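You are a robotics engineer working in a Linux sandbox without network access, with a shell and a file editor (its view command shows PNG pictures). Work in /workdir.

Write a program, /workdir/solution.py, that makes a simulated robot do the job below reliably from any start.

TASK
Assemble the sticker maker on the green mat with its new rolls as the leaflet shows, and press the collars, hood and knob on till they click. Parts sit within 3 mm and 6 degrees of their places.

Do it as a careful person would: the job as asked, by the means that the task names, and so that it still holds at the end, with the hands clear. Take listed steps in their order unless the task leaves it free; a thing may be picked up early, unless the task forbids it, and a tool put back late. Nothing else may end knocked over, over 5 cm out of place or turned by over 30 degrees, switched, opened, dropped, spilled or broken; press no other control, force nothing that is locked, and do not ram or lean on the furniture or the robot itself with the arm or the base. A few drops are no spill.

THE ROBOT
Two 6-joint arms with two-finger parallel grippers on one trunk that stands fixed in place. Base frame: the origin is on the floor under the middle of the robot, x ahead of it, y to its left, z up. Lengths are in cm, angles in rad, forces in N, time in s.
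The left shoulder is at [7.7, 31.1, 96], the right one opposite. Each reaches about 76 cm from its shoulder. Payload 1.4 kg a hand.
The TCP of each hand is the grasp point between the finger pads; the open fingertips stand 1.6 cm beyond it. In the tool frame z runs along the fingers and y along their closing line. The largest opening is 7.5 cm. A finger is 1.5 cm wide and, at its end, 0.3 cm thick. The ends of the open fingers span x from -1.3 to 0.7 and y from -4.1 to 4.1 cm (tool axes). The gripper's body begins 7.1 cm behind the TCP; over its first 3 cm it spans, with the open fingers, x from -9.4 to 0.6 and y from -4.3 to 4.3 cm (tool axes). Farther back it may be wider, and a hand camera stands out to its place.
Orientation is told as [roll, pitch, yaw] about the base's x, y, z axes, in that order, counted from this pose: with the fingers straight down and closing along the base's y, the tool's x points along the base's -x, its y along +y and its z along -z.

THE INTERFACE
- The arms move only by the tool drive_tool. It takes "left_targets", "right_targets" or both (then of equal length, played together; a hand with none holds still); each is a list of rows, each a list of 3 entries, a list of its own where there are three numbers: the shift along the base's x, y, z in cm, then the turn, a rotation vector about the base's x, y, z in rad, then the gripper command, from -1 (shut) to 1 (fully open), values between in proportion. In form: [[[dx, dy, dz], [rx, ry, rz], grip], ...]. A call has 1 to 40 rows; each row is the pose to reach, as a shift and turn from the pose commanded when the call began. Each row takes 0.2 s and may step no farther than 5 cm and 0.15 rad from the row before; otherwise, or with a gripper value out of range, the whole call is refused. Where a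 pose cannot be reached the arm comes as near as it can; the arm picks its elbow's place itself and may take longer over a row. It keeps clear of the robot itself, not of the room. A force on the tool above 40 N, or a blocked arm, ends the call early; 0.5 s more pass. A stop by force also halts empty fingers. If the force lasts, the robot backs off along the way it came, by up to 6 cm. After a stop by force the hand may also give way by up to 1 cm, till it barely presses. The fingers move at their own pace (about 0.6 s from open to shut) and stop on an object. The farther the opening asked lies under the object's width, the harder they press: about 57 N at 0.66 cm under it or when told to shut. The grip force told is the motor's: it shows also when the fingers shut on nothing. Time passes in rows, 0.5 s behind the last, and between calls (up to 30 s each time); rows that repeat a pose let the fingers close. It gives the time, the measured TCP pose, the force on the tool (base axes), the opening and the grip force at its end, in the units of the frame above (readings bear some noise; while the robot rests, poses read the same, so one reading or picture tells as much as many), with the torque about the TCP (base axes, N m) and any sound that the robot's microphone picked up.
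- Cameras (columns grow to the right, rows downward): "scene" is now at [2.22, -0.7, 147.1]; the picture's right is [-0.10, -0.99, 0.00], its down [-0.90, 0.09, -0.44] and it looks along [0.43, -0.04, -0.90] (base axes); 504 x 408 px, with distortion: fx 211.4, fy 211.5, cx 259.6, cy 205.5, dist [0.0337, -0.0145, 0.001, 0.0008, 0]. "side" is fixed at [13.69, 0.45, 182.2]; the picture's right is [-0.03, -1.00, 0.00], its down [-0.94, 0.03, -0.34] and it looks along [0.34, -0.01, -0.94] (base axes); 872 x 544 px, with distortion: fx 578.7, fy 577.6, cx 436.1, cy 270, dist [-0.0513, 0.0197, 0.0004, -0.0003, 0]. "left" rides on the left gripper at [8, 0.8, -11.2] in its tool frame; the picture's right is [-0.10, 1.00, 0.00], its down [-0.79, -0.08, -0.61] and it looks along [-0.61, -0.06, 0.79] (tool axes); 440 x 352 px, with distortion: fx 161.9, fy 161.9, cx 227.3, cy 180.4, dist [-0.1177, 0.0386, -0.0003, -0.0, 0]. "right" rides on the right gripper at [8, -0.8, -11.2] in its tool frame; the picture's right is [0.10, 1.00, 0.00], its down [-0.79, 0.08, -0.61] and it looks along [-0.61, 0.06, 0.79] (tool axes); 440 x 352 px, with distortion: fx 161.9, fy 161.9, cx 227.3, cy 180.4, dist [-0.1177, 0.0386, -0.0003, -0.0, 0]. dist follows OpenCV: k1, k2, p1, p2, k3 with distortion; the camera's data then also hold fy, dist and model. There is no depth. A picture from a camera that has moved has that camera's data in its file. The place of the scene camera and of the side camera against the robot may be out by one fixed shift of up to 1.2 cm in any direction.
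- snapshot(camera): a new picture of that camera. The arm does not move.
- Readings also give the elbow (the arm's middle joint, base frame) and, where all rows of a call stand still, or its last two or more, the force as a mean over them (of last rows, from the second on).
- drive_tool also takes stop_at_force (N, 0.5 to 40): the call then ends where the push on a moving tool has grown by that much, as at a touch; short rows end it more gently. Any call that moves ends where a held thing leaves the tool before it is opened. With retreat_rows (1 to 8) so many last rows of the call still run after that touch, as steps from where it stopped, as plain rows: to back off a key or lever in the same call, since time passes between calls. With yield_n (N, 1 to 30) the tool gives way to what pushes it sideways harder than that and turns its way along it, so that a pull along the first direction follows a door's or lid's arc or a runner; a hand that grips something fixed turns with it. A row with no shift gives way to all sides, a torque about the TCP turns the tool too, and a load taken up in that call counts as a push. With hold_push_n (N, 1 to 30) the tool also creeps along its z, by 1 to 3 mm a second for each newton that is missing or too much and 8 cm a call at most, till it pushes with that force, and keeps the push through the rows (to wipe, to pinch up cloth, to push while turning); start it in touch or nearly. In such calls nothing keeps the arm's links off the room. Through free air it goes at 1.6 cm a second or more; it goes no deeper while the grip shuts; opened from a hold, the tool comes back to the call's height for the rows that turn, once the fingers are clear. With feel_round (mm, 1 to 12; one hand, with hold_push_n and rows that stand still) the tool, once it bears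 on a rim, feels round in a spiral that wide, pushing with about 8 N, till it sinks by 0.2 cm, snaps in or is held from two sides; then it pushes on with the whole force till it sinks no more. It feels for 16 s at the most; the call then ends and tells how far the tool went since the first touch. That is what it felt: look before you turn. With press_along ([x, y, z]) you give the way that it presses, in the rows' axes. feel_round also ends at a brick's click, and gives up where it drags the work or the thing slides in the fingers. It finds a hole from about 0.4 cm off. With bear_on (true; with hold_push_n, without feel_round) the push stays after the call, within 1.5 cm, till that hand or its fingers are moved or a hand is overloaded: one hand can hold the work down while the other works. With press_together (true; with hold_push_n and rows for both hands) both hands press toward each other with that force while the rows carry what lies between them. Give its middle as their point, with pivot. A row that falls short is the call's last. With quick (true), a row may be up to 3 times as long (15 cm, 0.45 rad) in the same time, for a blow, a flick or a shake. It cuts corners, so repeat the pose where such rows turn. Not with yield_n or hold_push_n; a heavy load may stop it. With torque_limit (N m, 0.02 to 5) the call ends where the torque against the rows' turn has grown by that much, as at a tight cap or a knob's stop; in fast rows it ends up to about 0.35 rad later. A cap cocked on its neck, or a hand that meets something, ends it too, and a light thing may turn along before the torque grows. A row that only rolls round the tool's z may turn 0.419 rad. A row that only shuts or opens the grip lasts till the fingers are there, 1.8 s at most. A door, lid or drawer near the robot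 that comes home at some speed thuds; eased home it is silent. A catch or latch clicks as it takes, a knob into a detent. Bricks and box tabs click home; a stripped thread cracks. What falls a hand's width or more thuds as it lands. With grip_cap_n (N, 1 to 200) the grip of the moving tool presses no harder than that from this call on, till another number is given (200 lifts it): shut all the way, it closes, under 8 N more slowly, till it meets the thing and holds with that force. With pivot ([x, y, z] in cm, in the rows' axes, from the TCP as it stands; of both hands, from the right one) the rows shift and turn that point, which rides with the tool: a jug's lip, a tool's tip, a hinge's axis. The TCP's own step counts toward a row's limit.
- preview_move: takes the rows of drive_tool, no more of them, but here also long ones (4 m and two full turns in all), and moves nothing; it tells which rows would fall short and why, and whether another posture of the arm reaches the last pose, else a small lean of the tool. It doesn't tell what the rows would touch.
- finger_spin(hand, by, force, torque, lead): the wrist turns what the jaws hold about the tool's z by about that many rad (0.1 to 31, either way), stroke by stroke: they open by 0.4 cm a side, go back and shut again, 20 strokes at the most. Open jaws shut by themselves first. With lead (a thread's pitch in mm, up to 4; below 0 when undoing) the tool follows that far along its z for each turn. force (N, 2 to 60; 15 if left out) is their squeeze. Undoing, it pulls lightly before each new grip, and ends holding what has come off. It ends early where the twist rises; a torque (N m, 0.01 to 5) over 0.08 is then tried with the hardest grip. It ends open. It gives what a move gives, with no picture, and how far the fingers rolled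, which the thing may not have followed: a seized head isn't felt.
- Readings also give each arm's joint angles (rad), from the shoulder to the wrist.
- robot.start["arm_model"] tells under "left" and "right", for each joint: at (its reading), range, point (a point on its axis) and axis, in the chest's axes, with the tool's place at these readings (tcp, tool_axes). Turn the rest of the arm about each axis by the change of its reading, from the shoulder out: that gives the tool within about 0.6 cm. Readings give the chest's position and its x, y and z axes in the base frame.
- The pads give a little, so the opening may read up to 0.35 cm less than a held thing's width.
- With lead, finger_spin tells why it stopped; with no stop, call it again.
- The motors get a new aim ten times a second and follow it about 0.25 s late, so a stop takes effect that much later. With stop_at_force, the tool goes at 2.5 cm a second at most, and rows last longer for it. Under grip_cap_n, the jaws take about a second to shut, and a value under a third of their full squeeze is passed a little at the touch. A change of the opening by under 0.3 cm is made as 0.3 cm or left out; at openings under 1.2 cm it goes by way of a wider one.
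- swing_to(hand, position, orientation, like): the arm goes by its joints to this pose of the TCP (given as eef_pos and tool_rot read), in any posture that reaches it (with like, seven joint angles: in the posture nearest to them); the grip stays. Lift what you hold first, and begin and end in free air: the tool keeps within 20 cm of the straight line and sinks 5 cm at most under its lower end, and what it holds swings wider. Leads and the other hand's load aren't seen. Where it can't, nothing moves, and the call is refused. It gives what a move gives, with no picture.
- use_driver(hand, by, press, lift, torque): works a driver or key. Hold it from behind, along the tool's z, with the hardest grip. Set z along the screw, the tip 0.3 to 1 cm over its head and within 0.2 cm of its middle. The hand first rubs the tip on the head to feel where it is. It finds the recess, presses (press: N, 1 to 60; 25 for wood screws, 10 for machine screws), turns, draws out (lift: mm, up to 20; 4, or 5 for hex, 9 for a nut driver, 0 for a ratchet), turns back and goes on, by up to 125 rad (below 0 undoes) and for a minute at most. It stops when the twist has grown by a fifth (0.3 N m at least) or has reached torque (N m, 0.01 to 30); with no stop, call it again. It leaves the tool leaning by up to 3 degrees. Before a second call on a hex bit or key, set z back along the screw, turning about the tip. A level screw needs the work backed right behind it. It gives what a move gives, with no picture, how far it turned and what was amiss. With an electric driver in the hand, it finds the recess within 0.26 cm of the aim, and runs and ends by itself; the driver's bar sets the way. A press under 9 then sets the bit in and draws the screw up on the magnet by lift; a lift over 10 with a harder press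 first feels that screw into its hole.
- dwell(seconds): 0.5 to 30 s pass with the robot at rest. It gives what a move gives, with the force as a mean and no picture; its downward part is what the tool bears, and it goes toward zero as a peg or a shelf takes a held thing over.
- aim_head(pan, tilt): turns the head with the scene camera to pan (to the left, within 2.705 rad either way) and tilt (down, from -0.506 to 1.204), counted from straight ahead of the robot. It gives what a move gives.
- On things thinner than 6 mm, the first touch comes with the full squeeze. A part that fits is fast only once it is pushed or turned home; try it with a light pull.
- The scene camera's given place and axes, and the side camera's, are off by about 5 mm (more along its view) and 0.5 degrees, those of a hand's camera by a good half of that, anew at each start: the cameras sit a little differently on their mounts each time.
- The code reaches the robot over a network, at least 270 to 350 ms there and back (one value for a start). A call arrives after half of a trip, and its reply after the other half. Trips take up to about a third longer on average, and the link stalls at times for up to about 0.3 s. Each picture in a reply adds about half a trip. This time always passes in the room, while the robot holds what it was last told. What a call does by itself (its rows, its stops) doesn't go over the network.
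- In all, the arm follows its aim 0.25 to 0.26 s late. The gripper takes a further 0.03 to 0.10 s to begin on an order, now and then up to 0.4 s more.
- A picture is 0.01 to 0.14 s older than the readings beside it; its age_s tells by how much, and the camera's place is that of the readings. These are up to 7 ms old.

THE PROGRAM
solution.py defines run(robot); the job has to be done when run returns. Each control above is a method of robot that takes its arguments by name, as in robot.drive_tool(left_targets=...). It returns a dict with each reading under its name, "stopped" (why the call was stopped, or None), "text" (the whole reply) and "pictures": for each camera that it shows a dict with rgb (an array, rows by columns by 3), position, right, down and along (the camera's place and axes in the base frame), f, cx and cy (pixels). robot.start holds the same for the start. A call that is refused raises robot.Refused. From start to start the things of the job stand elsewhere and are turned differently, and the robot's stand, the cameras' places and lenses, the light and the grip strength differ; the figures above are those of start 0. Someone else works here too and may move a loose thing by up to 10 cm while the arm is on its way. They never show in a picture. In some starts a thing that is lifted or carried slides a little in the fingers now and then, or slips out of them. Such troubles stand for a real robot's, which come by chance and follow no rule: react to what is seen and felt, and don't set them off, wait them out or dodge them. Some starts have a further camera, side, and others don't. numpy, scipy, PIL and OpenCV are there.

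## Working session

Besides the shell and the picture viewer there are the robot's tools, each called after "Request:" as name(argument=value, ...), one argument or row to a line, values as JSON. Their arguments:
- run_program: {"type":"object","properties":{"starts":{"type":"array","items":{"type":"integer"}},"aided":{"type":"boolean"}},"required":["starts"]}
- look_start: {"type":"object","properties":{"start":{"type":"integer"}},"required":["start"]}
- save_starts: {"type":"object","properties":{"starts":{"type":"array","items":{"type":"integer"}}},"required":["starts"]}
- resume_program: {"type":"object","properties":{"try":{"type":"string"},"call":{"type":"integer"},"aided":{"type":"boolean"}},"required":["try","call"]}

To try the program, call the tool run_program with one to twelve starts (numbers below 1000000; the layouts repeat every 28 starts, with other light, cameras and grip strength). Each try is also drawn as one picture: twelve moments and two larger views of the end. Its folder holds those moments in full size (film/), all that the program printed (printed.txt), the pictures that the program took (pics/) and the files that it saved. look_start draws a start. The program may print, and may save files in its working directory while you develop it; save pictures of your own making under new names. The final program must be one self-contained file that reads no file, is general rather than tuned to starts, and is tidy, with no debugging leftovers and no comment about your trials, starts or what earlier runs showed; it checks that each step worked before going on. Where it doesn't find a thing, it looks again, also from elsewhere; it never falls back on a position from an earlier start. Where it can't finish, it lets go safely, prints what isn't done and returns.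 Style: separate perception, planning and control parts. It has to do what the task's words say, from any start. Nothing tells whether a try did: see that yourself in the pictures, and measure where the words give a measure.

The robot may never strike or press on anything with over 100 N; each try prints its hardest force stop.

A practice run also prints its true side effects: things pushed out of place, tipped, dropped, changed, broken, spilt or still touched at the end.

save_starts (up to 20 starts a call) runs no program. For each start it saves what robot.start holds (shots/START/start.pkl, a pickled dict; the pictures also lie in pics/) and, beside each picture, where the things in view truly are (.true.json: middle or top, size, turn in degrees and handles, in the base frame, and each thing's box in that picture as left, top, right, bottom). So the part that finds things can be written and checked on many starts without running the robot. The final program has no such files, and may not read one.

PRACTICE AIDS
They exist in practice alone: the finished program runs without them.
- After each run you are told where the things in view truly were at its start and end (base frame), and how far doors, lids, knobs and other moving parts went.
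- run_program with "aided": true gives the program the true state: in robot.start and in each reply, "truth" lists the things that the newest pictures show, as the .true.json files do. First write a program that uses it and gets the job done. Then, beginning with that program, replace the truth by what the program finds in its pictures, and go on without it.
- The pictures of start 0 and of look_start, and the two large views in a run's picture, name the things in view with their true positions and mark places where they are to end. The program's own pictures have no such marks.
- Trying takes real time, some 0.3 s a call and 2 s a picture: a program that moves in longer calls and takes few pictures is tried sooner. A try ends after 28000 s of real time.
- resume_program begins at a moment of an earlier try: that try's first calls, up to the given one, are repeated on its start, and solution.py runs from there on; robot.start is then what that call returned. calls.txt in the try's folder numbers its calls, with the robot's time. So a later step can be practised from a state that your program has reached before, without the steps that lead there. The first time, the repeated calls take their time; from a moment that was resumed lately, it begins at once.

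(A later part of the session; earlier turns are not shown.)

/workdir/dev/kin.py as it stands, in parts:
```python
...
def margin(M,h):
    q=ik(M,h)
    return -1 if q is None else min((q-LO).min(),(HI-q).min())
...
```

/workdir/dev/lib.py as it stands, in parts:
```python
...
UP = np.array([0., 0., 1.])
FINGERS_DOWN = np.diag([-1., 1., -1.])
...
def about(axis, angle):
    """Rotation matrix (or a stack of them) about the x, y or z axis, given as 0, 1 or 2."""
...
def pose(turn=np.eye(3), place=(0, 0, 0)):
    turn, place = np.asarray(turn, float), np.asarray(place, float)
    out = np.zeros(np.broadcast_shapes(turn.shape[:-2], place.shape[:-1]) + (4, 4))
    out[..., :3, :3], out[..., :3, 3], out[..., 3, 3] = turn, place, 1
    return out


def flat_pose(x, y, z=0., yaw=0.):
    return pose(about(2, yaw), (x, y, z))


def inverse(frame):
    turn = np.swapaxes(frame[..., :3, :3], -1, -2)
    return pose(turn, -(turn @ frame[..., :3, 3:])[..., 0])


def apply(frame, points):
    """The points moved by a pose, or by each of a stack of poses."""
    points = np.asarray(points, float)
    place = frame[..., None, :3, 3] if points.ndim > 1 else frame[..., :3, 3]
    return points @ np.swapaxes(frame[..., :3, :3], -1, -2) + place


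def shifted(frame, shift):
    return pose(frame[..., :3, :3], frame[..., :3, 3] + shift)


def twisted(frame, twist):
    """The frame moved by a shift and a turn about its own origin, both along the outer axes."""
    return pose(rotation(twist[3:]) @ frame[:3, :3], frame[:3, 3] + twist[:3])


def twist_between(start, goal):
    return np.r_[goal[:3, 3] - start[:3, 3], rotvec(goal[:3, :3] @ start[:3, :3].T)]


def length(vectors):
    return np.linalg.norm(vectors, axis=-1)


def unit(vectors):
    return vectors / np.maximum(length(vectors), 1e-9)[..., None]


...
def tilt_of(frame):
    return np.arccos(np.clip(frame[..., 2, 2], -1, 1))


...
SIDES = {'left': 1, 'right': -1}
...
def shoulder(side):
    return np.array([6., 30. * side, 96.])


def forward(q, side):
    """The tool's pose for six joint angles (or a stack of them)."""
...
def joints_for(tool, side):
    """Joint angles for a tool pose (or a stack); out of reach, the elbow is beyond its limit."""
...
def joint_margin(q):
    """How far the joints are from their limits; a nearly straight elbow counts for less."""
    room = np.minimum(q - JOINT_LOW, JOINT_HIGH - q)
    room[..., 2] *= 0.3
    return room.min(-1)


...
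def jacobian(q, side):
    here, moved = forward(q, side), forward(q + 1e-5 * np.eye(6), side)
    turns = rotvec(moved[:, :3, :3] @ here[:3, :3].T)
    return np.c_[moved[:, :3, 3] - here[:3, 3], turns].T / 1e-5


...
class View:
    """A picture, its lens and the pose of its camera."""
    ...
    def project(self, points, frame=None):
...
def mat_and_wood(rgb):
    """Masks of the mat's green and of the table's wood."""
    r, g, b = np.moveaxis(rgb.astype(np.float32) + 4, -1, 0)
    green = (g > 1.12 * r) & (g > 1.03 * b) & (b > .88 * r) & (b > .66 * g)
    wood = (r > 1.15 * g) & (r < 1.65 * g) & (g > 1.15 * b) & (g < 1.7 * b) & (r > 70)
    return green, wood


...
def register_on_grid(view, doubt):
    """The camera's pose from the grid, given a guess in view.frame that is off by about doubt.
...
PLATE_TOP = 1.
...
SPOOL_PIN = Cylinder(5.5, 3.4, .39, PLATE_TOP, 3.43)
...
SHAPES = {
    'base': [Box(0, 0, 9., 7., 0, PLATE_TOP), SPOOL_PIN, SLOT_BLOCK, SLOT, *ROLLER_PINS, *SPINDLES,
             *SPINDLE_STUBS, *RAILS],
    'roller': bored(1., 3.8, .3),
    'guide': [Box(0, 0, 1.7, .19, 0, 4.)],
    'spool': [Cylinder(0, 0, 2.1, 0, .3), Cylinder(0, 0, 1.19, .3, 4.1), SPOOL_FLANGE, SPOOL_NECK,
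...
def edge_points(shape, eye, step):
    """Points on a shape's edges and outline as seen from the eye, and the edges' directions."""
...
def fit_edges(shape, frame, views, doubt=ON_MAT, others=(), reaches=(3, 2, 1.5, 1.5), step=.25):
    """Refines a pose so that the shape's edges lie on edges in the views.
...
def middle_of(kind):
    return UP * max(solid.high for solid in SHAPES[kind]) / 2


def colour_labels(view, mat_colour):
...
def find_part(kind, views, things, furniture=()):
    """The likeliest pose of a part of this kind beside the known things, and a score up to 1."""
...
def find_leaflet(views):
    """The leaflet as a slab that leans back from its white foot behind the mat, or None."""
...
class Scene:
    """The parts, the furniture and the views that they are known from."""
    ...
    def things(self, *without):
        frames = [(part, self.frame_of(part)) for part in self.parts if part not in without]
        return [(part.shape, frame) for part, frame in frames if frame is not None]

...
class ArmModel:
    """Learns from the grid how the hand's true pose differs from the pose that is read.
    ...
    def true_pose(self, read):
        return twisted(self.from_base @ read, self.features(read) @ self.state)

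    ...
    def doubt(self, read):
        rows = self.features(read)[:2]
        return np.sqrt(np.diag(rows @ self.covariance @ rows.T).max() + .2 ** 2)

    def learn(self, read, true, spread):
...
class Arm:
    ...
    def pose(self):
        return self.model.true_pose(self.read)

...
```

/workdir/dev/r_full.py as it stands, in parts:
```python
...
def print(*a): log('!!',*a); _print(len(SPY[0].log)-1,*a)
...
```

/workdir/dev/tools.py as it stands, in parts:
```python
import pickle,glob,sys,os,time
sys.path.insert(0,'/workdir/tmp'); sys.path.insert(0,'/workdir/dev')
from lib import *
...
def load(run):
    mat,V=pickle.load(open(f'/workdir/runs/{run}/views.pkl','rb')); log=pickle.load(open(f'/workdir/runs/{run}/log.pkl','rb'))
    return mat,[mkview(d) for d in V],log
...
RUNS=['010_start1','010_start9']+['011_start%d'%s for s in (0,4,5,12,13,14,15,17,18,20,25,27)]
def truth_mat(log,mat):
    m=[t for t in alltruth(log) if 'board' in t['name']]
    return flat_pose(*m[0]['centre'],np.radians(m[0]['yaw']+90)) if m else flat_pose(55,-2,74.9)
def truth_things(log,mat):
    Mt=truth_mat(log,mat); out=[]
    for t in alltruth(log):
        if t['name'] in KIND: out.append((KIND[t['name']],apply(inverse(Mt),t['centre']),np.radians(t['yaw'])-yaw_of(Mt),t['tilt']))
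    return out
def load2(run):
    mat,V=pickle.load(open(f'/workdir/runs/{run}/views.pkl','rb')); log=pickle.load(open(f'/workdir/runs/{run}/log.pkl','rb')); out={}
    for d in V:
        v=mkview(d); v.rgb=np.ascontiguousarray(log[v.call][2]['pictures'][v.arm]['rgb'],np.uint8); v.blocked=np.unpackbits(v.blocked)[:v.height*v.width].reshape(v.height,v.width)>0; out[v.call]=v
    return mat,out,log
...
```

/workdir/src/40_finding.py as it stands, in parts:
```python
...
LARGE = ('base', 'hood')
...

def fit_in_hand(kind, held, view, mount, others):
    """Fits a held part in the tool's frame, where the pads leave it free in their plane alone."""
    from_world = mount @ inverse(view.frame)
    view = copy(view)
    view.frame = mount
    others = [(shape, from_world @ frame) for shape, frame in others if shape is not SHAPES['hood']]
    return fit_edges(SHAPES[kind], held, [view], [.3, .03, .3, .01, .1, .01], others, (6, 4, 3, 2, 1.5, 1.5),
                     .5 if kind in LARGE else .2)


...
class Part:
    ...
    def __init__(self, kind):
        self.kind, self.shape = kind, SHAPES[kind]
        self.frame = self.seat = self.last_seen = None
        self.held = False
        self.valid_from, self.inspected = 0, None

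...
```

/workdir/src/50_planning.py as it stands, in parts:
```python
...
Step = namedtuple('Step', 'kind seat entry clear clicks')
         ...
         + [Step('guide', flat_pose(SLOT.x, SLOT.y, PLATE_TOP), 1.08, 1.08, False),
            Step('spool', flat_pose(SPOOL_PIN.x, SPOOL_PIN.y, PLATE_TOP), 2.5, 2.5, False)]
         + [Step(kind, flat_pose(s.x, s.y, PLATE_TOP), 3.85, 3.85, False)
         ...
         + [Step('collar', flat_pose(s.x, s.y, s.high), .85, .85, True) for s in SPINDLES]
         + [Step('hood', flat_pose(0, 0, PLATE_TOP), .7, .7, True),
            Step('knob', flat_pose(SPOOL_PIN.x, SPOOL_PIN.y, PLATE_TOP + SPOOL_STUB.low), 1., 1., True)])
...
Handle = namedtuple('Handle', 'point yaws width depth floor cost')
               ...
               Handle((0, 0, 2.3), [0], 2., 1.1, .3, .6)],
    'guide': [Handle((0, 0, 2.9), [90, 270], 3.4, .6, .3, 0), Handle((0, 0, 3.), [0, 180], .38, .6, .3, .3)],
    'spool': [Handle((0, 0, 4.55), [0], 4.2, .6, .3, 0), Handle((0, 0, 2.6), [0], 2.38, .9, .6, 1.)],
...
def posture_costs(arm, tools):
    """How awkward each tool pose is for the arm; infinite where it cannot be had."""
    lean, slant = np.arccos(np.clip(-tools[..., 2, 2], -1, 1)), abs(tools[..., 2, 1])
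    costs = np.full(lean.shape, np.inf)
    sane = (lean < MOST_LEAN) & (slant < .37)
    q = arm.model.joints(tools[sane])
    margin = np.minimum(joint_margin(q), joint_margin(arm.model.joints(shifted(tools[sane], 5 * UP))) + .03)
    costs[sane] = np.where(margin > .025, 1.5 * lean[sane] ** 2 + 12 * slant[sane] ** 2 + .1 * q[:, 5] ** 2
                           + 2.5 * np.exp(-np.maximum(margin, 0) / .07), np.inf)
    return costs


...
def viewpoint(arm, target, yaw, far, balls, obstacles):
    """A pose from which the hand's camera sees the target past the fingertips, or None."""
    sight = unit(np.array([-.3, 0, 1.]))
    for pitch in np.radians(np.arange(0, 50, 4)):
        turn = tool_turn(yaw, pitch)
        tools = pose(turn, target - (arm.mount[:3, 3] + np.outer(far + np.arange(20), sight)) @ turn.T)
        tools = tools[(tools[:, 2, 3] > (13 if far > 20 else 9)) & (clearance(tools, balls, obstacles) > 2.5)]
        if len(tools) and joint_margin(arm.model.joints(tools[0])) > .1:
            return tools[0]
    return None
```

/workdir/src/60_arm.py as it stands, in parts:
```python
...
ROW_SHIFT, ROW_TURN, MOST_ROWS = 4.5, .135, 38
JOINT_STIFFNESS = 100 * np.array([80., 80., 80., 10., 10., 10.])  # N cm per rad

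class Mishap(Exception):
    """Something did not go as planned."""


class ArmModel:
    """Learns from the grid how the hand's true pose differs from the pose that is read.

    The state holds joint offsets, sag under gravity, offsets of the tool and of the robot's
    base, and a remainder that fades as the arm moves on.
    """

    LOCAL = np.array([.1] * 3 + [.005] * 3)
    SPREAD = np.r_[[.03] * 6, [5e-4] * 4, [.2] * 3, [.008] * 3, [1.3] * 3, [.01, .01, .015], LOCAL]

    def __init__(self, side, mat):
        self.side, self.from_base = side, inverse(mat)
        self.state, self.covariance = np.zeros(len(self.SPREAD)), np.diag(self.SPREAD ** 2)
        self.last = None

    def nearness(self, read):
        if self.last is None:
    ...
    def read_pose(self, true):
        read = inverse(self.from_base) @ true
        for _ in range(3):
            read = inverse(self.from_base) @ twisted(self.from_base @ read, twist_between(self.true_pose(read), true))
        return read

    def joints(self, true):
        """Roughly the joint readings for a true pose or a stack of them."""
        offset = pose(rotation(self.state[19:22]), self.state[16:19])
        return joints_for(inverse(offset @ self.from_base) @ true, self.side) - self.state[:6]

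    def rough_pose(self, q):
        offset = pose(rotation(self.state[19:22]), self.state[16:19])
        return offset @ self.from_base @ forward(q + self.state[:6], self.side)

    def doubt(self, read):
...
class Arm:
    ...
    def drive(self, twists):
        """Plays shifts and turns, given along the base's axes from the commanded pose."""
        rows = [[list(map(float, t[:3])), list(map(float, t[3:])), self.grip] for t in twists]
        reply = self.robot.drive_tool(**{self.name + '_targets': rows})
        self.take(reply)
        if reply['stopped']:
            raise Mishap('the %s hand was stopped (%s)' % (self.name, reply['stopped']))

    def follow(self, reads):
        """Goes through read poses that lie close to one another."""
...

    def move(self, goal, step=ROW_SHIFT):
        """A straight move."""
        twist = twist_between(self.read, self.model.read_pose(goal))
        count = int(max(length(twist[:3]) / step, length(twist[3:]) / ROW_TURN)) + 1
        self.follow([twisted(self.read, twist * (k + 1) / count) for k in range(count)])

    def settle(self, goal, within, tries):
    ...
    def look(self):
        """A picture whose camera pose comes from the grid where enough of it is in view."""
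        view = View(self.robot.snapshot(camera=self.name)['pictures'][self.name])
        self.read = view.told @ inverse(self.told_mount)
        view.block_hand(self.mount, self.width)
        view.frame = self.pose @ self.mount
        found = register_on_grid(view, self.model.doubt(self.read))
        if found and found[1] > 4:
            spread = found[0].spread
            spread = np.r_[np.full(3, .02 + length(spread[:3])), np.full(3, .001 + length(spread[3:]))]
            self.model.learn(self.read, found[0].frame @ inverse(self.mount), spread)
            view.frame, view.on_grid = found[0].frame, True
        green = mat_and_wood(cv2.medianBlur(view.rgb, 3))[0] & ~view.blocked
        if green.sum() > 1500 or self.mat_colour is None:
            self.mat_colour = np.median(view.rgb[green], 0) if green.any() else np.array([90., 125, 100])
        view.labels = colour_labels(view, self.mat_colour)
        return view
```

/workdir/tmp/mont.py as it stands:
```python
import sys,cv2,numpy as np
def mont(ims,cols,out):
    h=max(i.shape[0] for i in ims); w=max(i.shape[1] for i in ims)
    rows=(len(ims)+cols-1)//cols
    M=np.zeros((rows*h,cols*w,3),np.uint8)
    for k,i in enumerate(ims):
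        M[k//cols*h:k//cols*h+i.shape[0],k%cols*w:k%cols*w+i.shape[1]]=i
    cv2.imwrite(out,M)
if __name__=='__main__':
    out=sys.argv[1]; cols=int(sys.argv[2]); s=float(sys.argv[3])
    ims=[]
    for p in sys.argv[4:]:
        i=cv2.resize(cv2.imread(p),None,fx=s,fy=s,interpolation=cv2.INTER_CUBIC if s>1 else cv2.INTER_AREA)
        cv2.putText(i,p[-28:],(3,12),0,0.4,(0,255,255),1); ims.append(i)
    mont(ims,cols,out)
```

```bash
cd /workdir/dev; cat > t25.py <<'E'
from tools import *
run=sys.argv[1]; upto=int(sys.argv[2])
mat,V,log=load2(run)
views=[v for c,v in V.items() if c<=upto and v.on_grid]
print([ (c,v.on_grid) for c,v in V.items() if c<=upto+14])
mc={}
for v in V.values():
    if v.call>upto+60: break
    g=mat_and_wood(cv2.medianBlur(v.rgb,3))[0]&~v.blocked
    if g.sum()>1500 or v.arm not in mc: mc[v.arm]=np.median(v.rgb[g],0)
    v.labels=colour_labels(v,mc[v.arm])
sc=Scene(); sc.views=views; lf=find_leaflet(views); sc.furniture+=[lf] if lf else []
T=truth_things(log[:upto],mat)
for p in sc.parts:
    f,s=find_part(p.kind,views,sc.things(p),sc.furniture)
    e=None if f is None else min(length(apply(f,middle_of(p.kind))-t[1]) for t in T if t[0]==p.kind)
    print(p.kind,'%.2f'%s,None if f is None else (f[:3,3],'tilt %.0f'%np.degrees(tilt_of(f)),'err %.2f'%e))
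    if s>(.27 if p.kind=='hood' else .42): p.frame=f
pickle.dump((sc,V),open('/tmp/sc.pkl','wb'))
E
python t25.py 018_start7 32; python - <<'E'
import sys; sys.path.insert(0,'/workdir/dev')
from tools import *
mat,V,log=load2('018_start7')
ims=[]
for c in (43,):
    v=V[c]; im=v.rgb[...,::-1].copy(); im=cv2.resize(im,None,fx=2,fy=2,interpolation=cv2.INTER_CUBIC)
    prev=[x for x in V.values() if x.call<c][-1]
    for k,f in prev.things:
        if f is not None:
            eye=apply(inverse(f),v.eye); P,_=edge_points(SHAPES[k],eye,.3)
            for p in v.project(apply(f,P))*2:
                if abs(p).max()<3000: cv2.circle(im,tuple(np.round(p).astype(int)),0,(255,255,0),1)
    cv2.imwrite('/workdir/tmp/a.png',im); print(v.eye,v.arm)
E
```

```text
[(5, True), (7, True), (9, True), (11, True), (13, True), (15, True), (17, True), (20, True), (22, True), (24, True), (26, True), (28, True), (30, True), (32, True), (35, True), (37, True), (39, False), (41, True), (43, True), (45, False)]
base 0.53 (array([3.53, 0.  , 0.  ]), 'tilt 0', 'err 0.14')
hood 0.43 (array([  6.85, -23.58,   0.  ]), 'tilt 0', 'err 0.07')
adhesive roll 0.76 (array([-15.46,  24.72,   0.03]), 'tilt 0', 'err 0.21')
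backing roll 0.52 (array([10.94, 25.93,  0.  ]), 'tilt 0', 'err 0.29')
spool 0.54 (array([-15.08,  13.41,   0.  ]), 'tilt 0', 'err 0.20')
knob 0.58 (array([-11.48, -22.39,   0.  ]), 'tilt 0', 'err 0.09')
guide 0.59 (array([-10.48,  -6.03,  -0.  ]), 'tilt 0', 'err 0.03')
collar 0.49 (array([-14.77,   7.79,  -0.  ]), 'tilt 0', 'err 0.11')
collar 0.36 (array([13.71, 20.43,  0.  ]), 'tilt 0', 'err 0.21')
roller 0.71 (array([-8.17, 26.91,  0.  ]), 'tilt 0', 'err 0.27')
roller 0.50 (array([14.35,  7.82, -0.  ]), 'tilt 0', 'err 0.18')
[ 1.78  7.73 17.4 ] left
```

View /workdir/tmp/a.png

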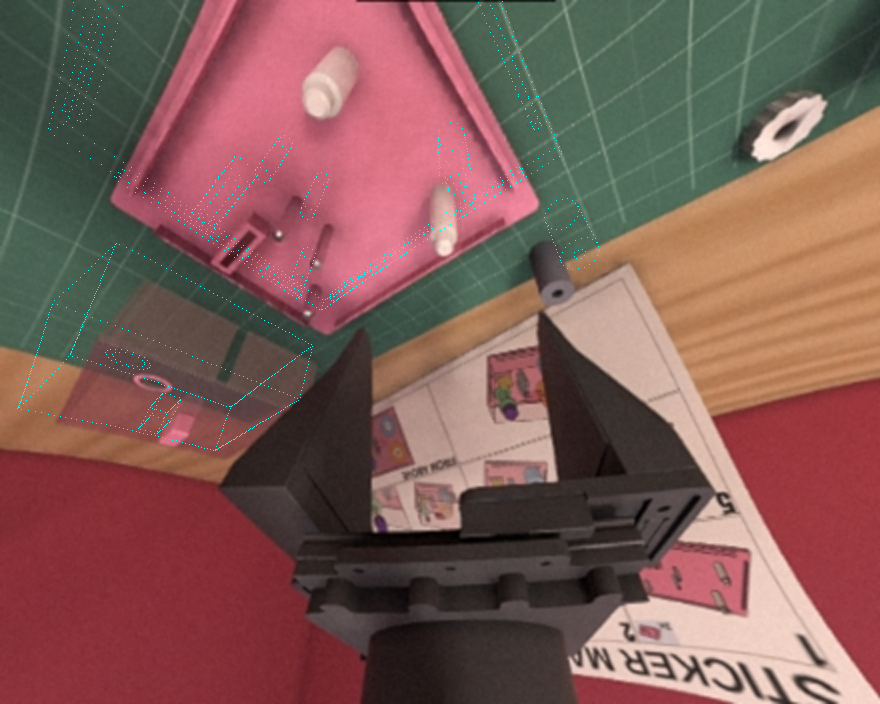

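```bash
cd /workdir/dev; cat > t26.py <<'E'
from tools import *
run=sys.argv[1]; a,b=int(sys.argv[2]),int(sys.argv[3])
mat,V,log=load2(run)
models={n:ArmModel(s,mat) for n,s in SIDES.items()}
def rd(r,name): return pose(Rotation.from_euler('xyz',r[name+'_tool_rot']).as_matrix()@FINGERS_DOWN,r[name+'_eef_pos'])
tm={n:inverse(rd(log[0][2],n))@View(log[0][2]['pictures'][n]).told for n in SIDES}
for c,v in V.items():
    if c>b: break
    m=models[v.arm]; read=v.told@inverse(tm[v.arm]); pred=m.true_pose(read); old=v.frame; was=v.on_grid
    v.frame=pred@v.mount; d=m.doubt(read); found=register_on_grid(v,d)
    s=''
    if found:
        tw=twist_between(pred,found[0].frame@inverse(v.mount)); s='%s %s share %.2f n %d margin %.1f spread %.2f'%(np.round(tw[:3],2),np.round(np.degrees(tw[3:]),1),found[0].share,found[0].count,found[1],length(found[0].spread[:3]))
        if found[1]>4:
            sp=found[0].spread; sp=np.r_[np.full(3,.02+length(sp[:3])),np.full(3,.001+length(sp[3:]))]; m.learn(read,found[0].frame@inverse(v.mount),sp)
    if c>=a: print(c,v.arm[0],'doubt %.2f'%d,'q',np.round(joints_for(read,m.side),1),s)
E
python t26.py 018_start7 0 80
```

```text
5 l doubt 1.86 q [0.2 0.4 1.7 1.  1.6 0.2] [-0.05  0.29  0.1 ] [0.8 5.3 2.5] share 0.98 n 2379 margin 22.9 spread 0.03
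7 l doubt 0.40 q [0.1 0.9 0.9 1.2 1.6 0.1] [-0.64 -0.61  0.18] [-0.1  1.1 -0.2] share 0.96 n 2797 margin 23.5 spread 0.02
9 l doubt 0.33 q [-0.1  0.5  1.5  1.1  1.6  1.1] [ 0.02 -0.38  0.07] [ 0.3  0.4 -0. ] share 0.97 n 2635 margin 42.0 spread 0.04
11 l doubt 0.30 q [ 0.5  0.7  1.3  1.1  1.6 -0.7] [0.28 0.24 0.18] [ 0.  -0.3  0.3] share 0.97 n 3349 margin 16.9 spread 0.02
13 l doubt 0.27 q [0.5 1.  0.6 1.2 1.6 0.1] [-0.06 -0.56 -2.61] [ 3.4  5.1 -0.1] share 0.98 n 3927 margin 7.5 spread 0.01
15 l doubt 0.24 q [0.7 0.7 1.2 1.2 1.6 0.3] [2.55 0.31 3.63] [-5.3 -6.5 -0.1] share 0.98 n 4081 margin 4.4 spread 0.02
17 l doubt 0.23 q [ 0.8  0.9  0.7  1.3  1.5 -0.7] [-0.66 -0.37 -0.14] [-1.2 -1.1 -0.1] share 0.96 n 1817 margin 25.0 spread 0.03
20 r doubt 1.87 q [0.  0.4 1.7 1.  1.6 0. ] [-0.47 -0.31  0.07] [-1.5  1.5 -1.1] share 0.98 n 2086 margin 17.5 spread 0.04
22 r doubt 0.38 q [0.  0.9 0.9 1.2 1.6 0. ] [ 0.01  0.08 -0.01] [0.3 0.7 0. ] share 0.90 n 819 margin 23.5 spread 0.06
24 r doubt 0.33 q [-0.2  0.6  1.4  1.1  1.5  1. ] [ 0.04  0.1  -0.03] [-0.2 -0.1  0.4] share 0.95 n 1189 margin 35.8 spread 0.09
26 r doubt 0.31 q [ 0.4  0.7  1.2  1.2  1.5 -0.8] [-0.26 -0.02  0.09] [-0.4 -0.2 -0.1] share 0.95 n 1538 margin 20.5 spread 0.04
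28 r doubt 0.26 q [ 0.4  0.9  0.9  1.   1.5 -0. ] [-0.01 -0.2   0.06] [-0.1 -0.3 -0.1] share 0.99 n 2581 margin 27.6 spread 0.02
30 r doubt 0.24 q [0.7 0.7 1.3 1.1 1.5 0.2] [ 0.09  0.02 -0.22] [-0.3 -0.2  0. ] share 0.99 n 3172 margin 36.8 spread 0.02
32 r doubt 0.24 q [ 0.7  0.9  0.8  1.3  1.5 -0.8] [-0.12 -0.14 -0.03] [-0.1  0.2  0. ] share 0.96 n 2379 margin 31.1 spread 0.02
35 l doubt 0.23 q [-0.3  0.   2.1  0.9  1.6  0.5] [-0.41  0.3  -0.44] [-2.   3.2  0.6] share 0.99 n 2838 margin 37.5 spread 0.03
37 l doubt 0.22 q [-0.2  0.6  1.3  1.1  1.6  0.1] [0.37 0.38 1.48] [ 0.4 -2.6  0.1] share 0.97 n 2308 margin 43.8 spread 0.03
39 l doubt 0.22 q [-0.   0.9  0.7  1.1  1.6  0.1] [-1.5   0.09  0.32] [-0.   0.2 -0.5] share 0.96 n 1724 margin 2.3 spread 0.04
41 l doubt 0.22 q [0.3 1.  0.6 1.1 1.6 0.1] [-0.31  0.1   2.41] [-1.4 -4.8 -0.7] share 0.98 n 1332 margin 50.7 spread 0.06
43 l doubt 0.22 q [0.6 1.1 0.5 1.  1.6 0. ] [-0.45 -0.68 -2.31] [ 2.1  3.  -0.5] share 0.98 n 2136 margin 10.9 spread 0.01
45 l doubt 0.21 q [0.4 0.9 1.  1.3 1.5 0.4] [-0.32 -0.82  2.19] [-2.6 -6.   0. ] share 0.97 n 4174 margin 2.5 spread 0.02
47 l doubt 0.23 q [ 0.8  0.3  1.9  0.9  1.5 -0.4] [-0.7   0.46 -1.5 ] [2.6 2.9 0.4] share 0.98 n 3253 margin 21.9 spread 0.02
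49 l doubt 0.21 q [ 1.1  0.7  1.2  1.1  1.6 -0.2] [-0.25 -0.33 -0.46] [ 0.2 -0.5  0.1] share 0.98 n 2243 margin 33.6 spread 0.03
52 r doubt 0.24 q [-0.4  0.2  2.   0.9  1.5  0.4] [ 0.03 -0.05  0.1 ] [-0.1 -0.1  0.1] share 0.99 n 1740 margin 49.5 spread 0.05
54 r doubt 0.24 q [-0.3  0.9  0.9  1.3  1.6  0. ] [-0.1   0.02 -0.01] [-0.1 -0.1  0.1] share 0.96 n 967 margin 33.6 spread 0.07
56 r doubt 0.22 q [-0.1  0.9  0.9  0.9  1.6  0.1] 
58 r doubt 0.22 q [ 0.2  1.   0.7  1.   1.6 -0. ] [0.08 0.13 0.03] [-0.1  0.8  0.2] share 0.99 n 618 margin 35.3 spread 0.09
60 r doubt 0.22 q [ 0.5  0.9  0.9  0.8  1.5 -0. ] [-0.1   0.05  0.07] [-0.1 -0.5  0.1] share 0.99 n 1709 margin 42.3 spread 0.02
62 r doubt 0.22 q [0.4 0.9 0.8 1.3 1.5 0.3] [-0.05  0.03  0.03] [-0.1 -0.2  0.2] share 0.97 n 3935 margin 49.0 spread 0.02
64 r doubt 0.22 q [ 0.6  0.2  1.9  0.9  1.5 -0.6] [-0.01 -0.02 -0.02] [0.2 0.1 0.1] share 0.98 n 2111 margin 38.6 spread 0.04
66 r doubt 0.21 q [ 1.   0.6  1.3  1.1  1.5 -0.3] [-0.04  0.01 -0.02] [ 0.  -0.3  0.3] share 0.98 n 2384 margin 46.4 spread 0.03
69 l doubt 0.22 q [ 0.4  0.9  0.8  1.   1.3 -0.8] [ 0.65 -0.    2.54] [-1.8 -4.7  0.1] share 0.97 n 2106 margin 42.1 spread 0.03
71 l doubt 0.21 q [ 0.4  0.8  0.9  0.9  1.6 -0. ] [ 0.3  -0.11  1.1 ] [-0.9 -2.  -0.1] share 0.96 n 1590 margin 43.2 spread 0.03
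73 l doubt 0.22 q [0.6 0.9 0.8 1.  1.9 0.7] [ 0.14 -0.08  1.04] [-0.8 -1.8 -0.1] share 0.98 n 1999 margin 47.6 spread 0.03
76 r doubt 0.21 q [0.1 0.9 0.8 1.3 1.6 0.6] [-0.04  0.07  0.04] [-0.2 -0.   0.1] share 0.98 n 1532 margin 61.0 spread 0.05
78 r doubt 0.21 q [0.1 0.9 0.8 1.3 1.6 0. ] [-0.06 -0.08  0.03] [-0.1 -0.1 -0.1] share 0.95 n 1623 margin 54.7 spread 0.03
80 r doubt 0.21 q [ 0.2  0.9  0.9  1.3  1.5 -0.7] [-0.06 -0.02 -0.02] [ 0.1 -0.1 -0.1] share 0.98 n 1922 margin 60.3 spread 0.04
```

```bash
cd /workdir/dev; cat > t27.py <<'E'
from tools import *
run=sys.argv[1]; arm=sys.argv[2]; b=int(sys.argv[3]); side=SIDES[arm]
mat,V,log=load2(run); Mt=truth_mat(log,mat)
def rd(r,name): return pose(Rotation.from_euler('xyz',r[name+'_tool_rot']).as_matrix()@FINGERS_DOWN,r[name+'_eef_pos'])
tm=inverse(rd(log[0][2],arm))@View(log[0][2]['pictures'][arm]).told
rows=[]
for c,v in V.items():
    if c>b or v.arm!=arm: continue
    read=v.told@inverse(tm); true=Mt@v.frame@inverse(v.mount)
    if not v.on_grid:
        f=register_on_grid(v,1.)
        if not f: continue
        true=Mt@f[0].frame@inverse(v.mount)
    q=joints_for(read,side); rad=unit((read[:3,3]-shoulder(side))*[1,1,0]); B=np.array([rad,np.cross(UP,rad),UP]); tw=twist_between(read,true)
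    rows.append((q[2],'%3d q %s dq %s  rtz %s %s'%(c,np.round(q,2),np.round(joints_for(true,side)-q,2),np.round(B@tw[:3],1),np.round(np.degrees(B@tw[3:]),1))))
for r in sorted(rows)[:int(sys.argv[4])]: print(r[1])
E
python t27.py 018_start7 left 160 26; echo; python t27.py 018_start7 right 300 14
```

```text
 43 q [0.55 1.11 0.5  1.01 1.61 0.01] dq [-0.01  0.23 -0.45  0.25 -0.01  0.03]  rtz [-1.   0.4 -5.4] [-1.  12.4  2.1]
 13 q [0.52 1.03 0.56 1.21 1.59 0.08] dq [-0.01  0.25 -0.54  0.29 -0.    0.03]  rtz [-0.4  0.4 -3.9] [-0.6 12.3  2.2]
 41 q [0.3  0.98 0.63 1.08 1.62 0.07] dq [-0.02  0.22 -0.4   0.27 -0.01  0.03]  rtz [-0.9  0.6 -1.5] [-1.3  5.8  2. ]
116 q [0.68 1.11 0.64 1.02 1.61 0.13] dq [-0.03  0.22 -0.4   0.29 -0.    0.01]  rtz [-1.3  1.5 -1.2] [-0.5  6.   2.3]
 99 q [0.67 1.09 0.67 1.01 1.62 0.13] dq [-0.03  0.18 -0.32  0.25 -0.    0.01]  rtz [-1.2  1.5 -1.2] [-0.5  6.   2.3]
104 q [0.67 1.1  0.68 0.99 1.61 0.12] dq [-0.03  0.17 -0.31  0.24 -0.    0.01]  rtz [-1.2  1.4 -1.2] [-0.5  6.1  2.2]
 39 q [-0.03  0.93  0.69  1.13  1.61  0.12] dq [-0.    0.29 -0.46  0.34 -0.01  0.04]  rtz [-1.8 -0.2 -3.1] [-1.  10.3  2.3]
 17 q [ 0.82  0.94  0.73  1.26  1.49 -0.69] dq [-0.04  0.14 -0.23  0.2  -0.    0.01]  rtz [-1.2  1.8 -0.9] [-0.1  6.4  2.4]
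 97 q [0.68 1.02 0.76 0.95 1.62 0.12] dq [-0.03  0.14 -0.25  0.21 -0.01  0.01]  rtz [-1.   1.4 -1.2] [-0.6  6.1  2.2]
 69 q [ 0.37  0.88  0.79  1.02  1.34 -0.76] dq [-0.02  0.18 -0.31  0.24 -0.01  0.03]  rtz [-0.6  0.9 -1.3] [-1.1  6.4  2.3]
 73 q [0.56 0.9  0.8  1.   1.89 0.75] dq [-0.03  0.14 -0.24  0.19 -0.01  0.01]  rtz [-0.5  1.3 -1.4] [-0.6  5.4  2. ]
113 q [0.68 1.13 0.81 0.84 1.62 0.13] dq [-0.03  0.13 -0.23  0.21 -0.01  0.01]  rtz [-1.1  1.5 -1.1] [-0.6  6.   2.2]
118 q [ 0.43  0.99  0.91  0.65  1.57 -0.07] dq [-0.02  0.13 -0.22  0.19 -0.01  0.02]  rtz [-0.5  0.7 -1.5] [-1.1  5.8  1.8]
  7 q [0.13 0.87 0.93 1.18 1.58 0.11] dq [-0.01  0.17 -0.28  0.22 -0.01  0.03]  rtz [-0.3  0.  -0.7] [-0.6  6.5  2.1]
 71 q [ 0.45  0.83  0.94  0.89  1.57 -0.02] dq [-0.02  0.13 -0.21  0.19 -0.01  0.02]  rtz [-0.5  1.  -1.3] [-1.1  6.1  2.1]
130 q [ 0.43  1.03  0.97  0.61  1.54 -0.12] dq [-0.02  0.13 -0.22  0.2  -0.01  0.02]  rtz [-0.6  0.7 -1.4] [-1.2  6.1  1.9]
 45 q [0.43 0.9  0.97 1.25 1.54 0.4 ] dq [-0.02  0.13 -0.35  0.19  0.01  0.02]  rtz [2.3 1.1 2.4] [ 0.4 -1.2  2.1]
120 q [ 0.44  1.    0.98  0.6   1.57 -0.05] dq [-0.02  0.13 -0.22  0.2  -0.01  0.02]  rtz [-0.5  0.9 -1.4] [-1.3  6.   1.9]
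125 q [ 0.43  1.05  1.    0.53  1.54 -0.12] dq [-0.02  0.12 -0.22  0.2  -0.01  0.02]  rtz [-0.6  0.7 -1.4] [-1.2  6.1  1.8]
 49 q [ 1.06  0.72  1.15  1.14  1.57 -0.18] dq [-0.04  0.06 -0.07  0.12  0.01 -0.  ]  rtz [-1.5  2.  -0.6] [0.3 6.2 2.5]
132 q [0.75 0.79 1.16 0.72 1.87 0.65] dq [-0.03  0.08 -0.11  0.13 -0.01  0.  ]  rtz [-0.8  1.6 -1.4] [-0.6  5.5  1.8]
 15 q [0.75 0.73 1.19 1.16 1.58 0.33] dq [-0.07  0.02 -0.14  0.11  0.   -0.03]  rtz [0.6 3.3 2.4] [ 0.3 -0.3  2.4]
151 q [0.75 0.82 1.2  0.68 1.86 0.65] dq [-0.03  0.08 -0.11  0.13 -0.01  0.  ]  rtz [-0.8  1.7 -1.4] [-0.5  5.5  2. ]
139 q [0.75 0.82 1.2  0.68 1.86 0.65] dq [-0.03  0.08 -0.11  0.13 -0.01  0.  ]  rtz [-0.8  1.5 -1.4] [-0.4  5.5  1.8]
134 q [0.75 0.79 1.2  0.7  1.86 0.65] dq [-0.03  0.08 -0.11  0.13 -0.01  0.  ]  rtz [-0.8  1.5 -1.3] [-0.4  5.5  1.8]
 11 q [ 0.52  0.66  1.25  1.12  1.57 -0.68] dq [-0.03  0.1  -0.14  0.15 -0.    0.01]  rtz [-0.4  1.3 -0.4] [0.2 5.7 2.5]

186 q [ 0.67  1.34  0.45  1.48  1.72 -0.89] dq [-0.01  0.06 -0.1   0.07  0.03  0.01]  rtz [-0.3 -0.9  0. ] [-2.2  1.2 -0.7]
198 q [ 0.68  1.32  0.49  1.49  1.69 -0.83] dq [-0.01  0.05 -0.09  0.07  0.03  0.01]  rtz [-0.3 -0.8 -0. ] [-2.   1.3 -0.7]
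205 q [ 0.61  1.02  0.59  1.37  1.46 -0.69] dq [-0.01  0.05 -0.08  0.07  0.03  0.01]  rtz [-0.4 -0.7 -0.3] [-1.6  2.1 -1.1]
288 q [0.52 0.98 0.67 1.45 1.55 0.63] dq [ 0.    0.06 -0.1   0.07  0.04  0.01]  rtz [-0.1 -0.5 -0.2] [-2.   1.9 -0.7]
 58 q [ 0.23  1.03  0.68  1.04  1.56 -0.  ] dq [ 0.    0.13 -0.25  0.17  0.03  0.02]  rtz [-0.1 -0.2 -0.4] [-1.1  2.9 -1.2]
181 q [ 0.63  1.15  0.73  1.32  1.65 -0.92] dq [-0.01  0.03 -0.06  0.05  0.03  0.01]  rtz [-0.2 -0.8  0. ] [-1.8  1.3 -0.8]
 78 q [0.12 0.94 0.77 1.33 1.56 0.01] dq [ 0.    0.04 -0.07  0.06  0.03  0.02]  rtz [-0.2 -0.3 -0. ] [-1.6  1.7 -1.1]
 32 q [ 0.74  0.94  0.77  1.33  1.5  -0.78] dq [-0.01  0.04 -0.05  0.06  0.03  0.01]  rtz [-0.5 -0.8 -0.2] [-1.7  2.3 -1.1]
292 q [ 0.64  0.93  0.79  1.38  1.54 -0.63] dq [-0.01  0.04 -0.06  0.05  0.03  0.01]  rtz [-0.3 -0.7 -0.1] [-1.7  2.  -0.9]
 76 q [0.07 0.9  0.83 1.32 1.59 0.64] dq [ 0.01  0.05 -0.08  0.07  0.03  0.02]  rtz [-0.1 -0.2 -0.1] [-1.6  1.9 -0.9]
 62 q [0.36 0.91 0.84 1.34 1.54 0.32] dq [ 0.    0.04 -0.06  0.06  0.03  0.01]  rtz [-0.2 -0.4 -0.1] [-1.7  1.8 -0.8]
 80 q [ 0.16  0.88  0.89  1.3   1.5  -0.66] dq [ 0.    0.03 -0.05  0.05  0.03  0.02]  rtz [-0.3 -0.4 -0. ] [-1.5  1.7 -1.1]
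 54 q [-0.27  0.89  0.89  1.32  1.55  0.  ] dq [ 0.01  0.03 -0.05  0.05  0.02  0.02]  rtz [-0.2  0.   0. ] [-1.3  1.7 -1. ]
201 q [0.62 0.86 0.89 1.2  1.63 0.69] dq [ 0.    0.04 -0.06  0.06  0.04  0.01]  rtz [-0.3 -0.5 -0.3] [-2.   2.1 -0.9]
```

```bash
cd /workdir/dev; cat > t28.py <<'E'
from tools import *
def rd(r,name): return pose(Rotation.from_euler('xyz',r[name+'_tool_rot']).as_matrix()@FINGERS_DOWN,r[name+'_eef_pos'])
data=[]
for run in ['018_start7','018_start11']:
    mat,V,log=load2(run); Mt=truth_mat(log,mat)
    for arm,side in SIDES.items():
        tm=inverse(rd(log[0][2],arm))@View(log[0][2]['pictures'][arm]).told
        seq=[(v.told@inverse(tm),v.frame@inverse(v.mount)) for c,v in V.items() if v.arm==arm and v.on_grid and c<900 and not(run[-1]=='7' and c in(13,15,39,41,43,45))]
        data.append((run,side,mat,Mt,seq))
for run in RUNS:
    mat,V,log=load(run); Mt=truth_mat(log,mat)
    for arm,side in SIDES.items():
        tm=inverse(rd(log[0][2],arm))@View(log[0][2]['pictures'][arm]).told
        seq=[]
        for v in V:
            read=v.told@inverse(tm)
            if v.on_grid and getattr(v,'arm',arm)==arm and hasattr(v,'mount'): seq.append((read,v.frame@inverse(v.mount)))
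        data.append((run,side,mat,Mt,seq))
print([(d[0],len(d[4])) for d in data][:8]); print(V[0].__dict__.keys())
pickle.dump(data,open('/workdir/tmp/armdata.pkl','wb'))
E
python t28.py
```

```text
[('018_start7', 31), ('018_start7', 53), ('018_start11', 150), ('018_start11', 80), ('010_start1', 7), ('010_start1', 7), ('010_start9', 7), ('010_start9', 7)]
dict_keys(['rgb', 'height', 'width', 'focal', 'centre', 'dist', 'told', 'frame', 'blocked', 'on_grid', 'found', 'arm', 'read', 'mount'])
```

```bash
cd /workdir/dev; cat > t29.py <<'E'
from tools import *
data=pickle.load(open('/workdir/tmp/armdata.pkl','rb'))
def feats(read,side,fb):
    q=joints_for(read,side); jac=np.kron(np.eye(2),fb[:3,:3])@jacobian(q,side); nom=fb@read
    world=np.eye(6); world[:3,3:]=np.cross(np.eye(3),nom[:3,3]).T
    rot=jac*np.array([0,0,0,1,1,1])[:,None]; sag=jac[:,1:5]*jac[2,1:5]; m=np.array([0,0,0,1,1,1])[:,None]
    plane=fb[:3,:3]@about(2,-side*q[0])
    return dict(jac=jac,rot=rot,sag=sag,sagrot=sag*m,tool=np.kron(np.eye(2),nom[:3,:3]),world=world,plane=np.kron(np.eye(2),plane),pos=jac*(1-m))
F=[[ (feats(r,side,inverse(mat)),twist_between(inverse(mat)@r,t),r) for r,t in seq[:60]] for run,side,mat,Mt,seq in data]
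base=dict(jac=[.03]*6,rot=[0]*6,sag=[5e-4]*4,sagrot=[0]*4,tool=[.2]*3+[.008]*3,world=[1.3]*3+[.01,.01,.015],plane=[0]*6,pos=[0]*6)
def ev(P,loc=(.1,.005),show=False):
    LOCAL=np.repeat(loc,3); sp=np.r_[np.concatenate([P[k] for k in base]),LOCAL]; ll=0; E=[]
    for seq in F:
        x=np.zeros(len(sp)); C=np.diag(sp**2); last=None
        for i,(f,y,r) in enumerate(seq):
            mv=twist_between(last,r) if last is not None else None
            n=0 if last is None else np.exp(-(length(mv[:3])/15)**2-(length(mv[3:])/.6)**2)
            fade=np.r_[np.ones(len(x)-6),np.full(6,n)]; x*=fade; C*=np.outer(fade,fade); C[-6:,-6:]+=np.diag(LOCAL**2*(1.3-n*n)); last=r
            H=np.c_[np.hstack([f[k] for k in base]),np.eye(6)]; S=H@C@H.T+np.diag([.05]*3+[.002]*3)**2; s=y-H@x
            d=s@np.linalg.solve(S,s); ll+=-.5*np.linalg.slogdet(S)[1]-5*np.log(1+d/4)
            if i and n<.5: E.append([length(s[:3]),np.degrees(length(s[3:]))])
            K=C@H.T@np.linalg.inv(S); x=x+K@s; C=C-K@H@C
    E=np.array(E); return ll,np.percentile(E,[50,90,99],axis=0).T.round(2).tolist()
print('now',ev(base))
P={k:np.array(v,float) for k,v in base.items()}; P['rot'][:]=.02; P['sagrot'][:]=3e-4; P['plane']=np.array([.2]*3+[.01]*3); P['pos'][:]=.004
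groups=[('jac',slice(0,6)),('rot',slice(0,3)),('rot',slice(3,6)),('sag',slice(0,4)),('sagrot',slice(0,4)),('tool',slice(0,3)),('tool',slice(3,6)),('plane',slice(0,3)),('plane',slice(3,6)),('pos',slice(0,6)),('world',slice(0,3)),('world',slice(3,6))]
best=ev(P)[0]; loc=[.1,.005]
for it in range(4):
    for k,s in groups:
        for g in (.5,2):
            Q={a:b.copy() for a,b in P.items()}; Q[k][s]*=g; l=ev(Q,loc)[0]
            if l>best: best,P=l,Q; break
    for j in (0,1):
        for g in (.7,1.4):
            L=list(loc); L[j]*=g; l=ev(P,L)[0]
            if l>best: best,loc=l,L; break
print(ev(P,loc),loc); 
for k in P: print(k,[float('%.2g'%x) for x in P[k]])
E
time python t29.py
```

```text
now (np.float64(7107.268972199915), [[0.18, 0.44, 0.78], [0.31, 0.7, 1.22]])
(np.float64(7643.460584751939), [[0.18, 0.42, 0.8], [0.27, 0.6, 1.21]]) [0.048999999999999995, 0.0012004999999999995]
jac [0.03, 0.03, 0.03, 0.03, 0.03, 0.03]
rot [0.0013, 0.0013, 0.0013, 0.0013, 0.0013, 0.0013]
sag [0.00025, 0.00025, 0.00025, 0.00025]
sagrot [3.7e-05, 3.7e-05, 3.7e-05, 3.7e-05]
tool [0.1, 0.1, 0.1, 0.002, 0.002, 0.002]
world [0.65, 0.65, 0.65, 0.01, 0.01, 0.015]
plane [0.2, 0.2, 0.2, 0.00063, 0.00063, 0.00063]
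pos [0.00025, 0.00025, 0.00025, 0.00025, 0.00025, 0.00025]
real	0m3.471s
user	0m3.659s
sys	0m0.016s
```

```bash
cd /workdir/src; python - <<'E'
import re
def sub(f,a,b,n=1):
    t=open(f).read(); assert t.count(a)>=1,(f,a); open(f,'w').write(t.replace(a,b) if n==0 else t.replace(a,b,n))
# ---- arm
sub('60_arm.py','''    """Something did not go as planned."""
''','''    """Something did not go as planned."""


class Impasse(Exception):
    """There is no way to go on with the job."""
''')
sub('60_arm.py','''    LOCAL = np.array([.1] * 3 + [.005] * 3)
    SPREAD = np.r_[[.03] * 6, [5e-4] * 4, [.2] * 3, [.008] * 3, [1.3] * 3, [.01, .01, .015], LOCAL]''',
'''    LOCAL = np.array([.08] * 3 + [.003] * 3)
    SPREAD = np.r_[[.03] * 6, [3e-4] * 4, [.2] * 3, [.004] * 3, [1.3] * 3, [.01, .01, .015], LOCAL]''')
sub('60_arm.py','''    def rough_pose(self, q):''','''    def margin(self, true):
        """The joints' room at a true pose or a stack, both as they are read and as the links stand."""
        q = self.joints(true)
        links = pose(self.from_base[:3, :3].T @ true[..., :3, :3], forward(q, self.side)[..., :3, 3])
        return np.minimum(joint_margin(q), joint_margin(joints_for(links, self.side)))

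    def rough_pose(self, q):''')
sub('60_arm.py','''        reply = self.robot.drive_tool(**{self.name + '_targets': rows})
''','''        try:
            reply = self.robot.drive_tool(**{self.name + '_targets': rows})
        except self.robot.Refused as refusal:
            raise Mishap('a move was refused (%s)' % refusal)
''')
sub('60_arm.py','''    def move(self, goal, step=ROW_SHIFT):
        """A straight move."""
        twist = twist_between(self.read, self.model.read_pose(goal))
        count = int(max(length(twist[:3]) / step, length(twist[3:]) / ROW_TURN)) + 1
        self.follow([twisted(self.read, twist * (k + 1) / count) for k in range(count)])
''','''    def way_to(self, goal):
        return twist_between(self.read, self.model.read_pose(goal))

    def shift(self, twist, step, rests=2):
        """A straight move, with rows at its end in which the arm comes to rest."""
        count = int(max(length(twist[:3]) / step, length(twist[3:]) / ROW_TURN)) + 1
        self.follow([twisted(self.read, twist * min((k + 1) / count, 1)) for k in range(count + rests)])

    def move(self, goal, step=2.):
        self.shift(self.way_to(goal), step)

    def steer(self, goal, down):
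        """Goes down by so much, and makes up for most of what the hand lies beside the goal."""
        twist = CORRECTION * self.way_to(goal)
        twist[2] = -down
        self.shift(twist, .3)
''')
sub('60_arm.py','''                return off
            self.move(goal)''','''                return off
            self.shift(self.way_to(goal) * (1 if off > .3 else CORRECTION), .8)''')
sub('60_arm.py','''JOINT_STIFFNESS =''','''CORRECTION = .7  # the arm tends to overshoot in small moves
JOINT_STIFFNESS =''')
sub('60_arm.py','''        found = register_on_grid(view, self.model.doubt(self.read))
        if found and found[1] > 4:''','''        doubt = self.model.doubt(self.read)
        found = register_on_grid(view, doubt)
        if found and found[1] > 4 and length(twist_between(view.frame, found[0].frame)[3:]) < .03 + .1 * doubt:''')
# ---- planning
sub('50_planning.py','''    margin = np.minimum(joint_margin(q), joint_margin(arm.model.joints(shifted(tools[sane], 5 * UP))) + .03)''',
'''    margin = np.minimum(arm.model.margin(tools[sane]), arm.model.margin(shifted(tools[sane], 5 * UP)) + .03)''')
sub('50_planning.py','''joint_margin(arm.model.joints(tools[0])) > .1''','''arm.model.margin(tools[0]) > .1''')
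sub('50_planning.py','''[Handle((0, 0, 2.9), [90, 270], 3.4, .6, .3, 0), Handle((0, 0, 3.), [0, 180], .38, .6, .3, .3)]''','''[Handle((0, 0, 2.9), [90, 270], 3.4, .6, .3, 0)]''')
sub('50_planning.py','''Step('hood', flat_pose(0, 0, PLATE_TOP), .7, .7, True)''','''Step('hood', flat_pose(0, 0, PLATE_TOP), .7, 1.3, True)''')
sub('50_planning.py','''Step('spool', flat_pose(SPOOL_PIN.x, SPOOL_PIN.y, PLATE_TOP), 2.5, 2.5, False)''','''Step('spool', flat_pose(SPOOL_PIN.x, SPOOL_PIN.y, PLATE_TOP), 2.55, 2.65, False)''')
# ---- finding
sub('40_finding.py','''def fit_in_hand(kind, held, view, mount, others):
    """Fits a held part in the tool's frame, where the pads leave it free in their plane alone."""''','''def fit_in_hand(kind, held, view, mount, others, slack=1.):
    """Fits a held part in the tool's frame, where the pads leave it free in their plane alone."""''')
sub('40_finding.py','''    return fit_edges(SHAPES[kind], held, [view], [.3, .03, .3, .01, .1, .01], others, (6, 4, 3, 2, 1.5, 1.5),
                     .5 if kind in LARGE else .2)''','''    doubt = np.array([.3, .03, .3, .01, .1, .01]) * slack
    reaches = (6, 4, 3, 2, 1.5, 1.5) if slack > .5 else (1.5, 1.5)
    return fit_edges(SHAPES[kind], held, [view], doubt, others, reaches, .5 if kind in LARGE else .2)''')
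sub('40_finding.py','''        self.valid_from, self.inspected = 0, None''','''        self.valid_from, self.inspected, self.searches = 0, None, 0''')
E
python - <<'E'
import pickle
log=pickle.load(open('/workdir/runs/018_start11/log.pkl','rb'))
print(log[359][2]['truth'][:2])
E
sed -n 1,12p /workdir/dev/truth.py
```

```text
[{'name': 'sticker maker base', 'centre': [44.2, 4.5, 77.8], 'size': [17.9, 13.9, 5.8], 'yaw': -83.0, 'tilt': 0, 'foot_top_z': [74.9, 80.6]}, {'name': 'adhesive roll', 'centre': [56.0, 31.2, 76.8], 'size': [5.0, 5.0, 3.8], 'yaw': -30.0, 'tilt': 0, 'foot_top_z': [74.9, 78.7]}]
import json,glob,numpy as np
SH={'sticker maker base':'base','adhesive roll':'orange','pinch roller':'roller','backing paper roll':'blue','take-up spool':'spool','exit guide':'guide','retaining collar':'collar','clear hood':'hood','winding knob':'knob','green project board':'mat'}
def truth(s):
    out=[]
    for f in sorted(glob.glob(f'/workdir/shots/{s}/pics/*.true.json')):
        for t in json.load(open(f))['things']:
            if not any(o['name']==t['name'] and o['centre']==t['centre'] for o in out): t['k']=SH.get(t['name'],t['name']); out.append(t)
    return out
if __name__=='__main__':
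    for s in range(28):
        T=sorted(truth(s),key=lambda t:t['k'])
        print(s,' '.join('%s(%d,%d%s%s)'%(t['k'][:2] if t['k'] not in('roller','collar') else t['k'][:3],t['centre'][0],t['centre'][1],' y%d'%t['yaw'] if t['k'] in('base','hood') else '',' t%d'%t['tilt'] if t['tilt'] else '') for t in T if t['k']!='guide'))
```

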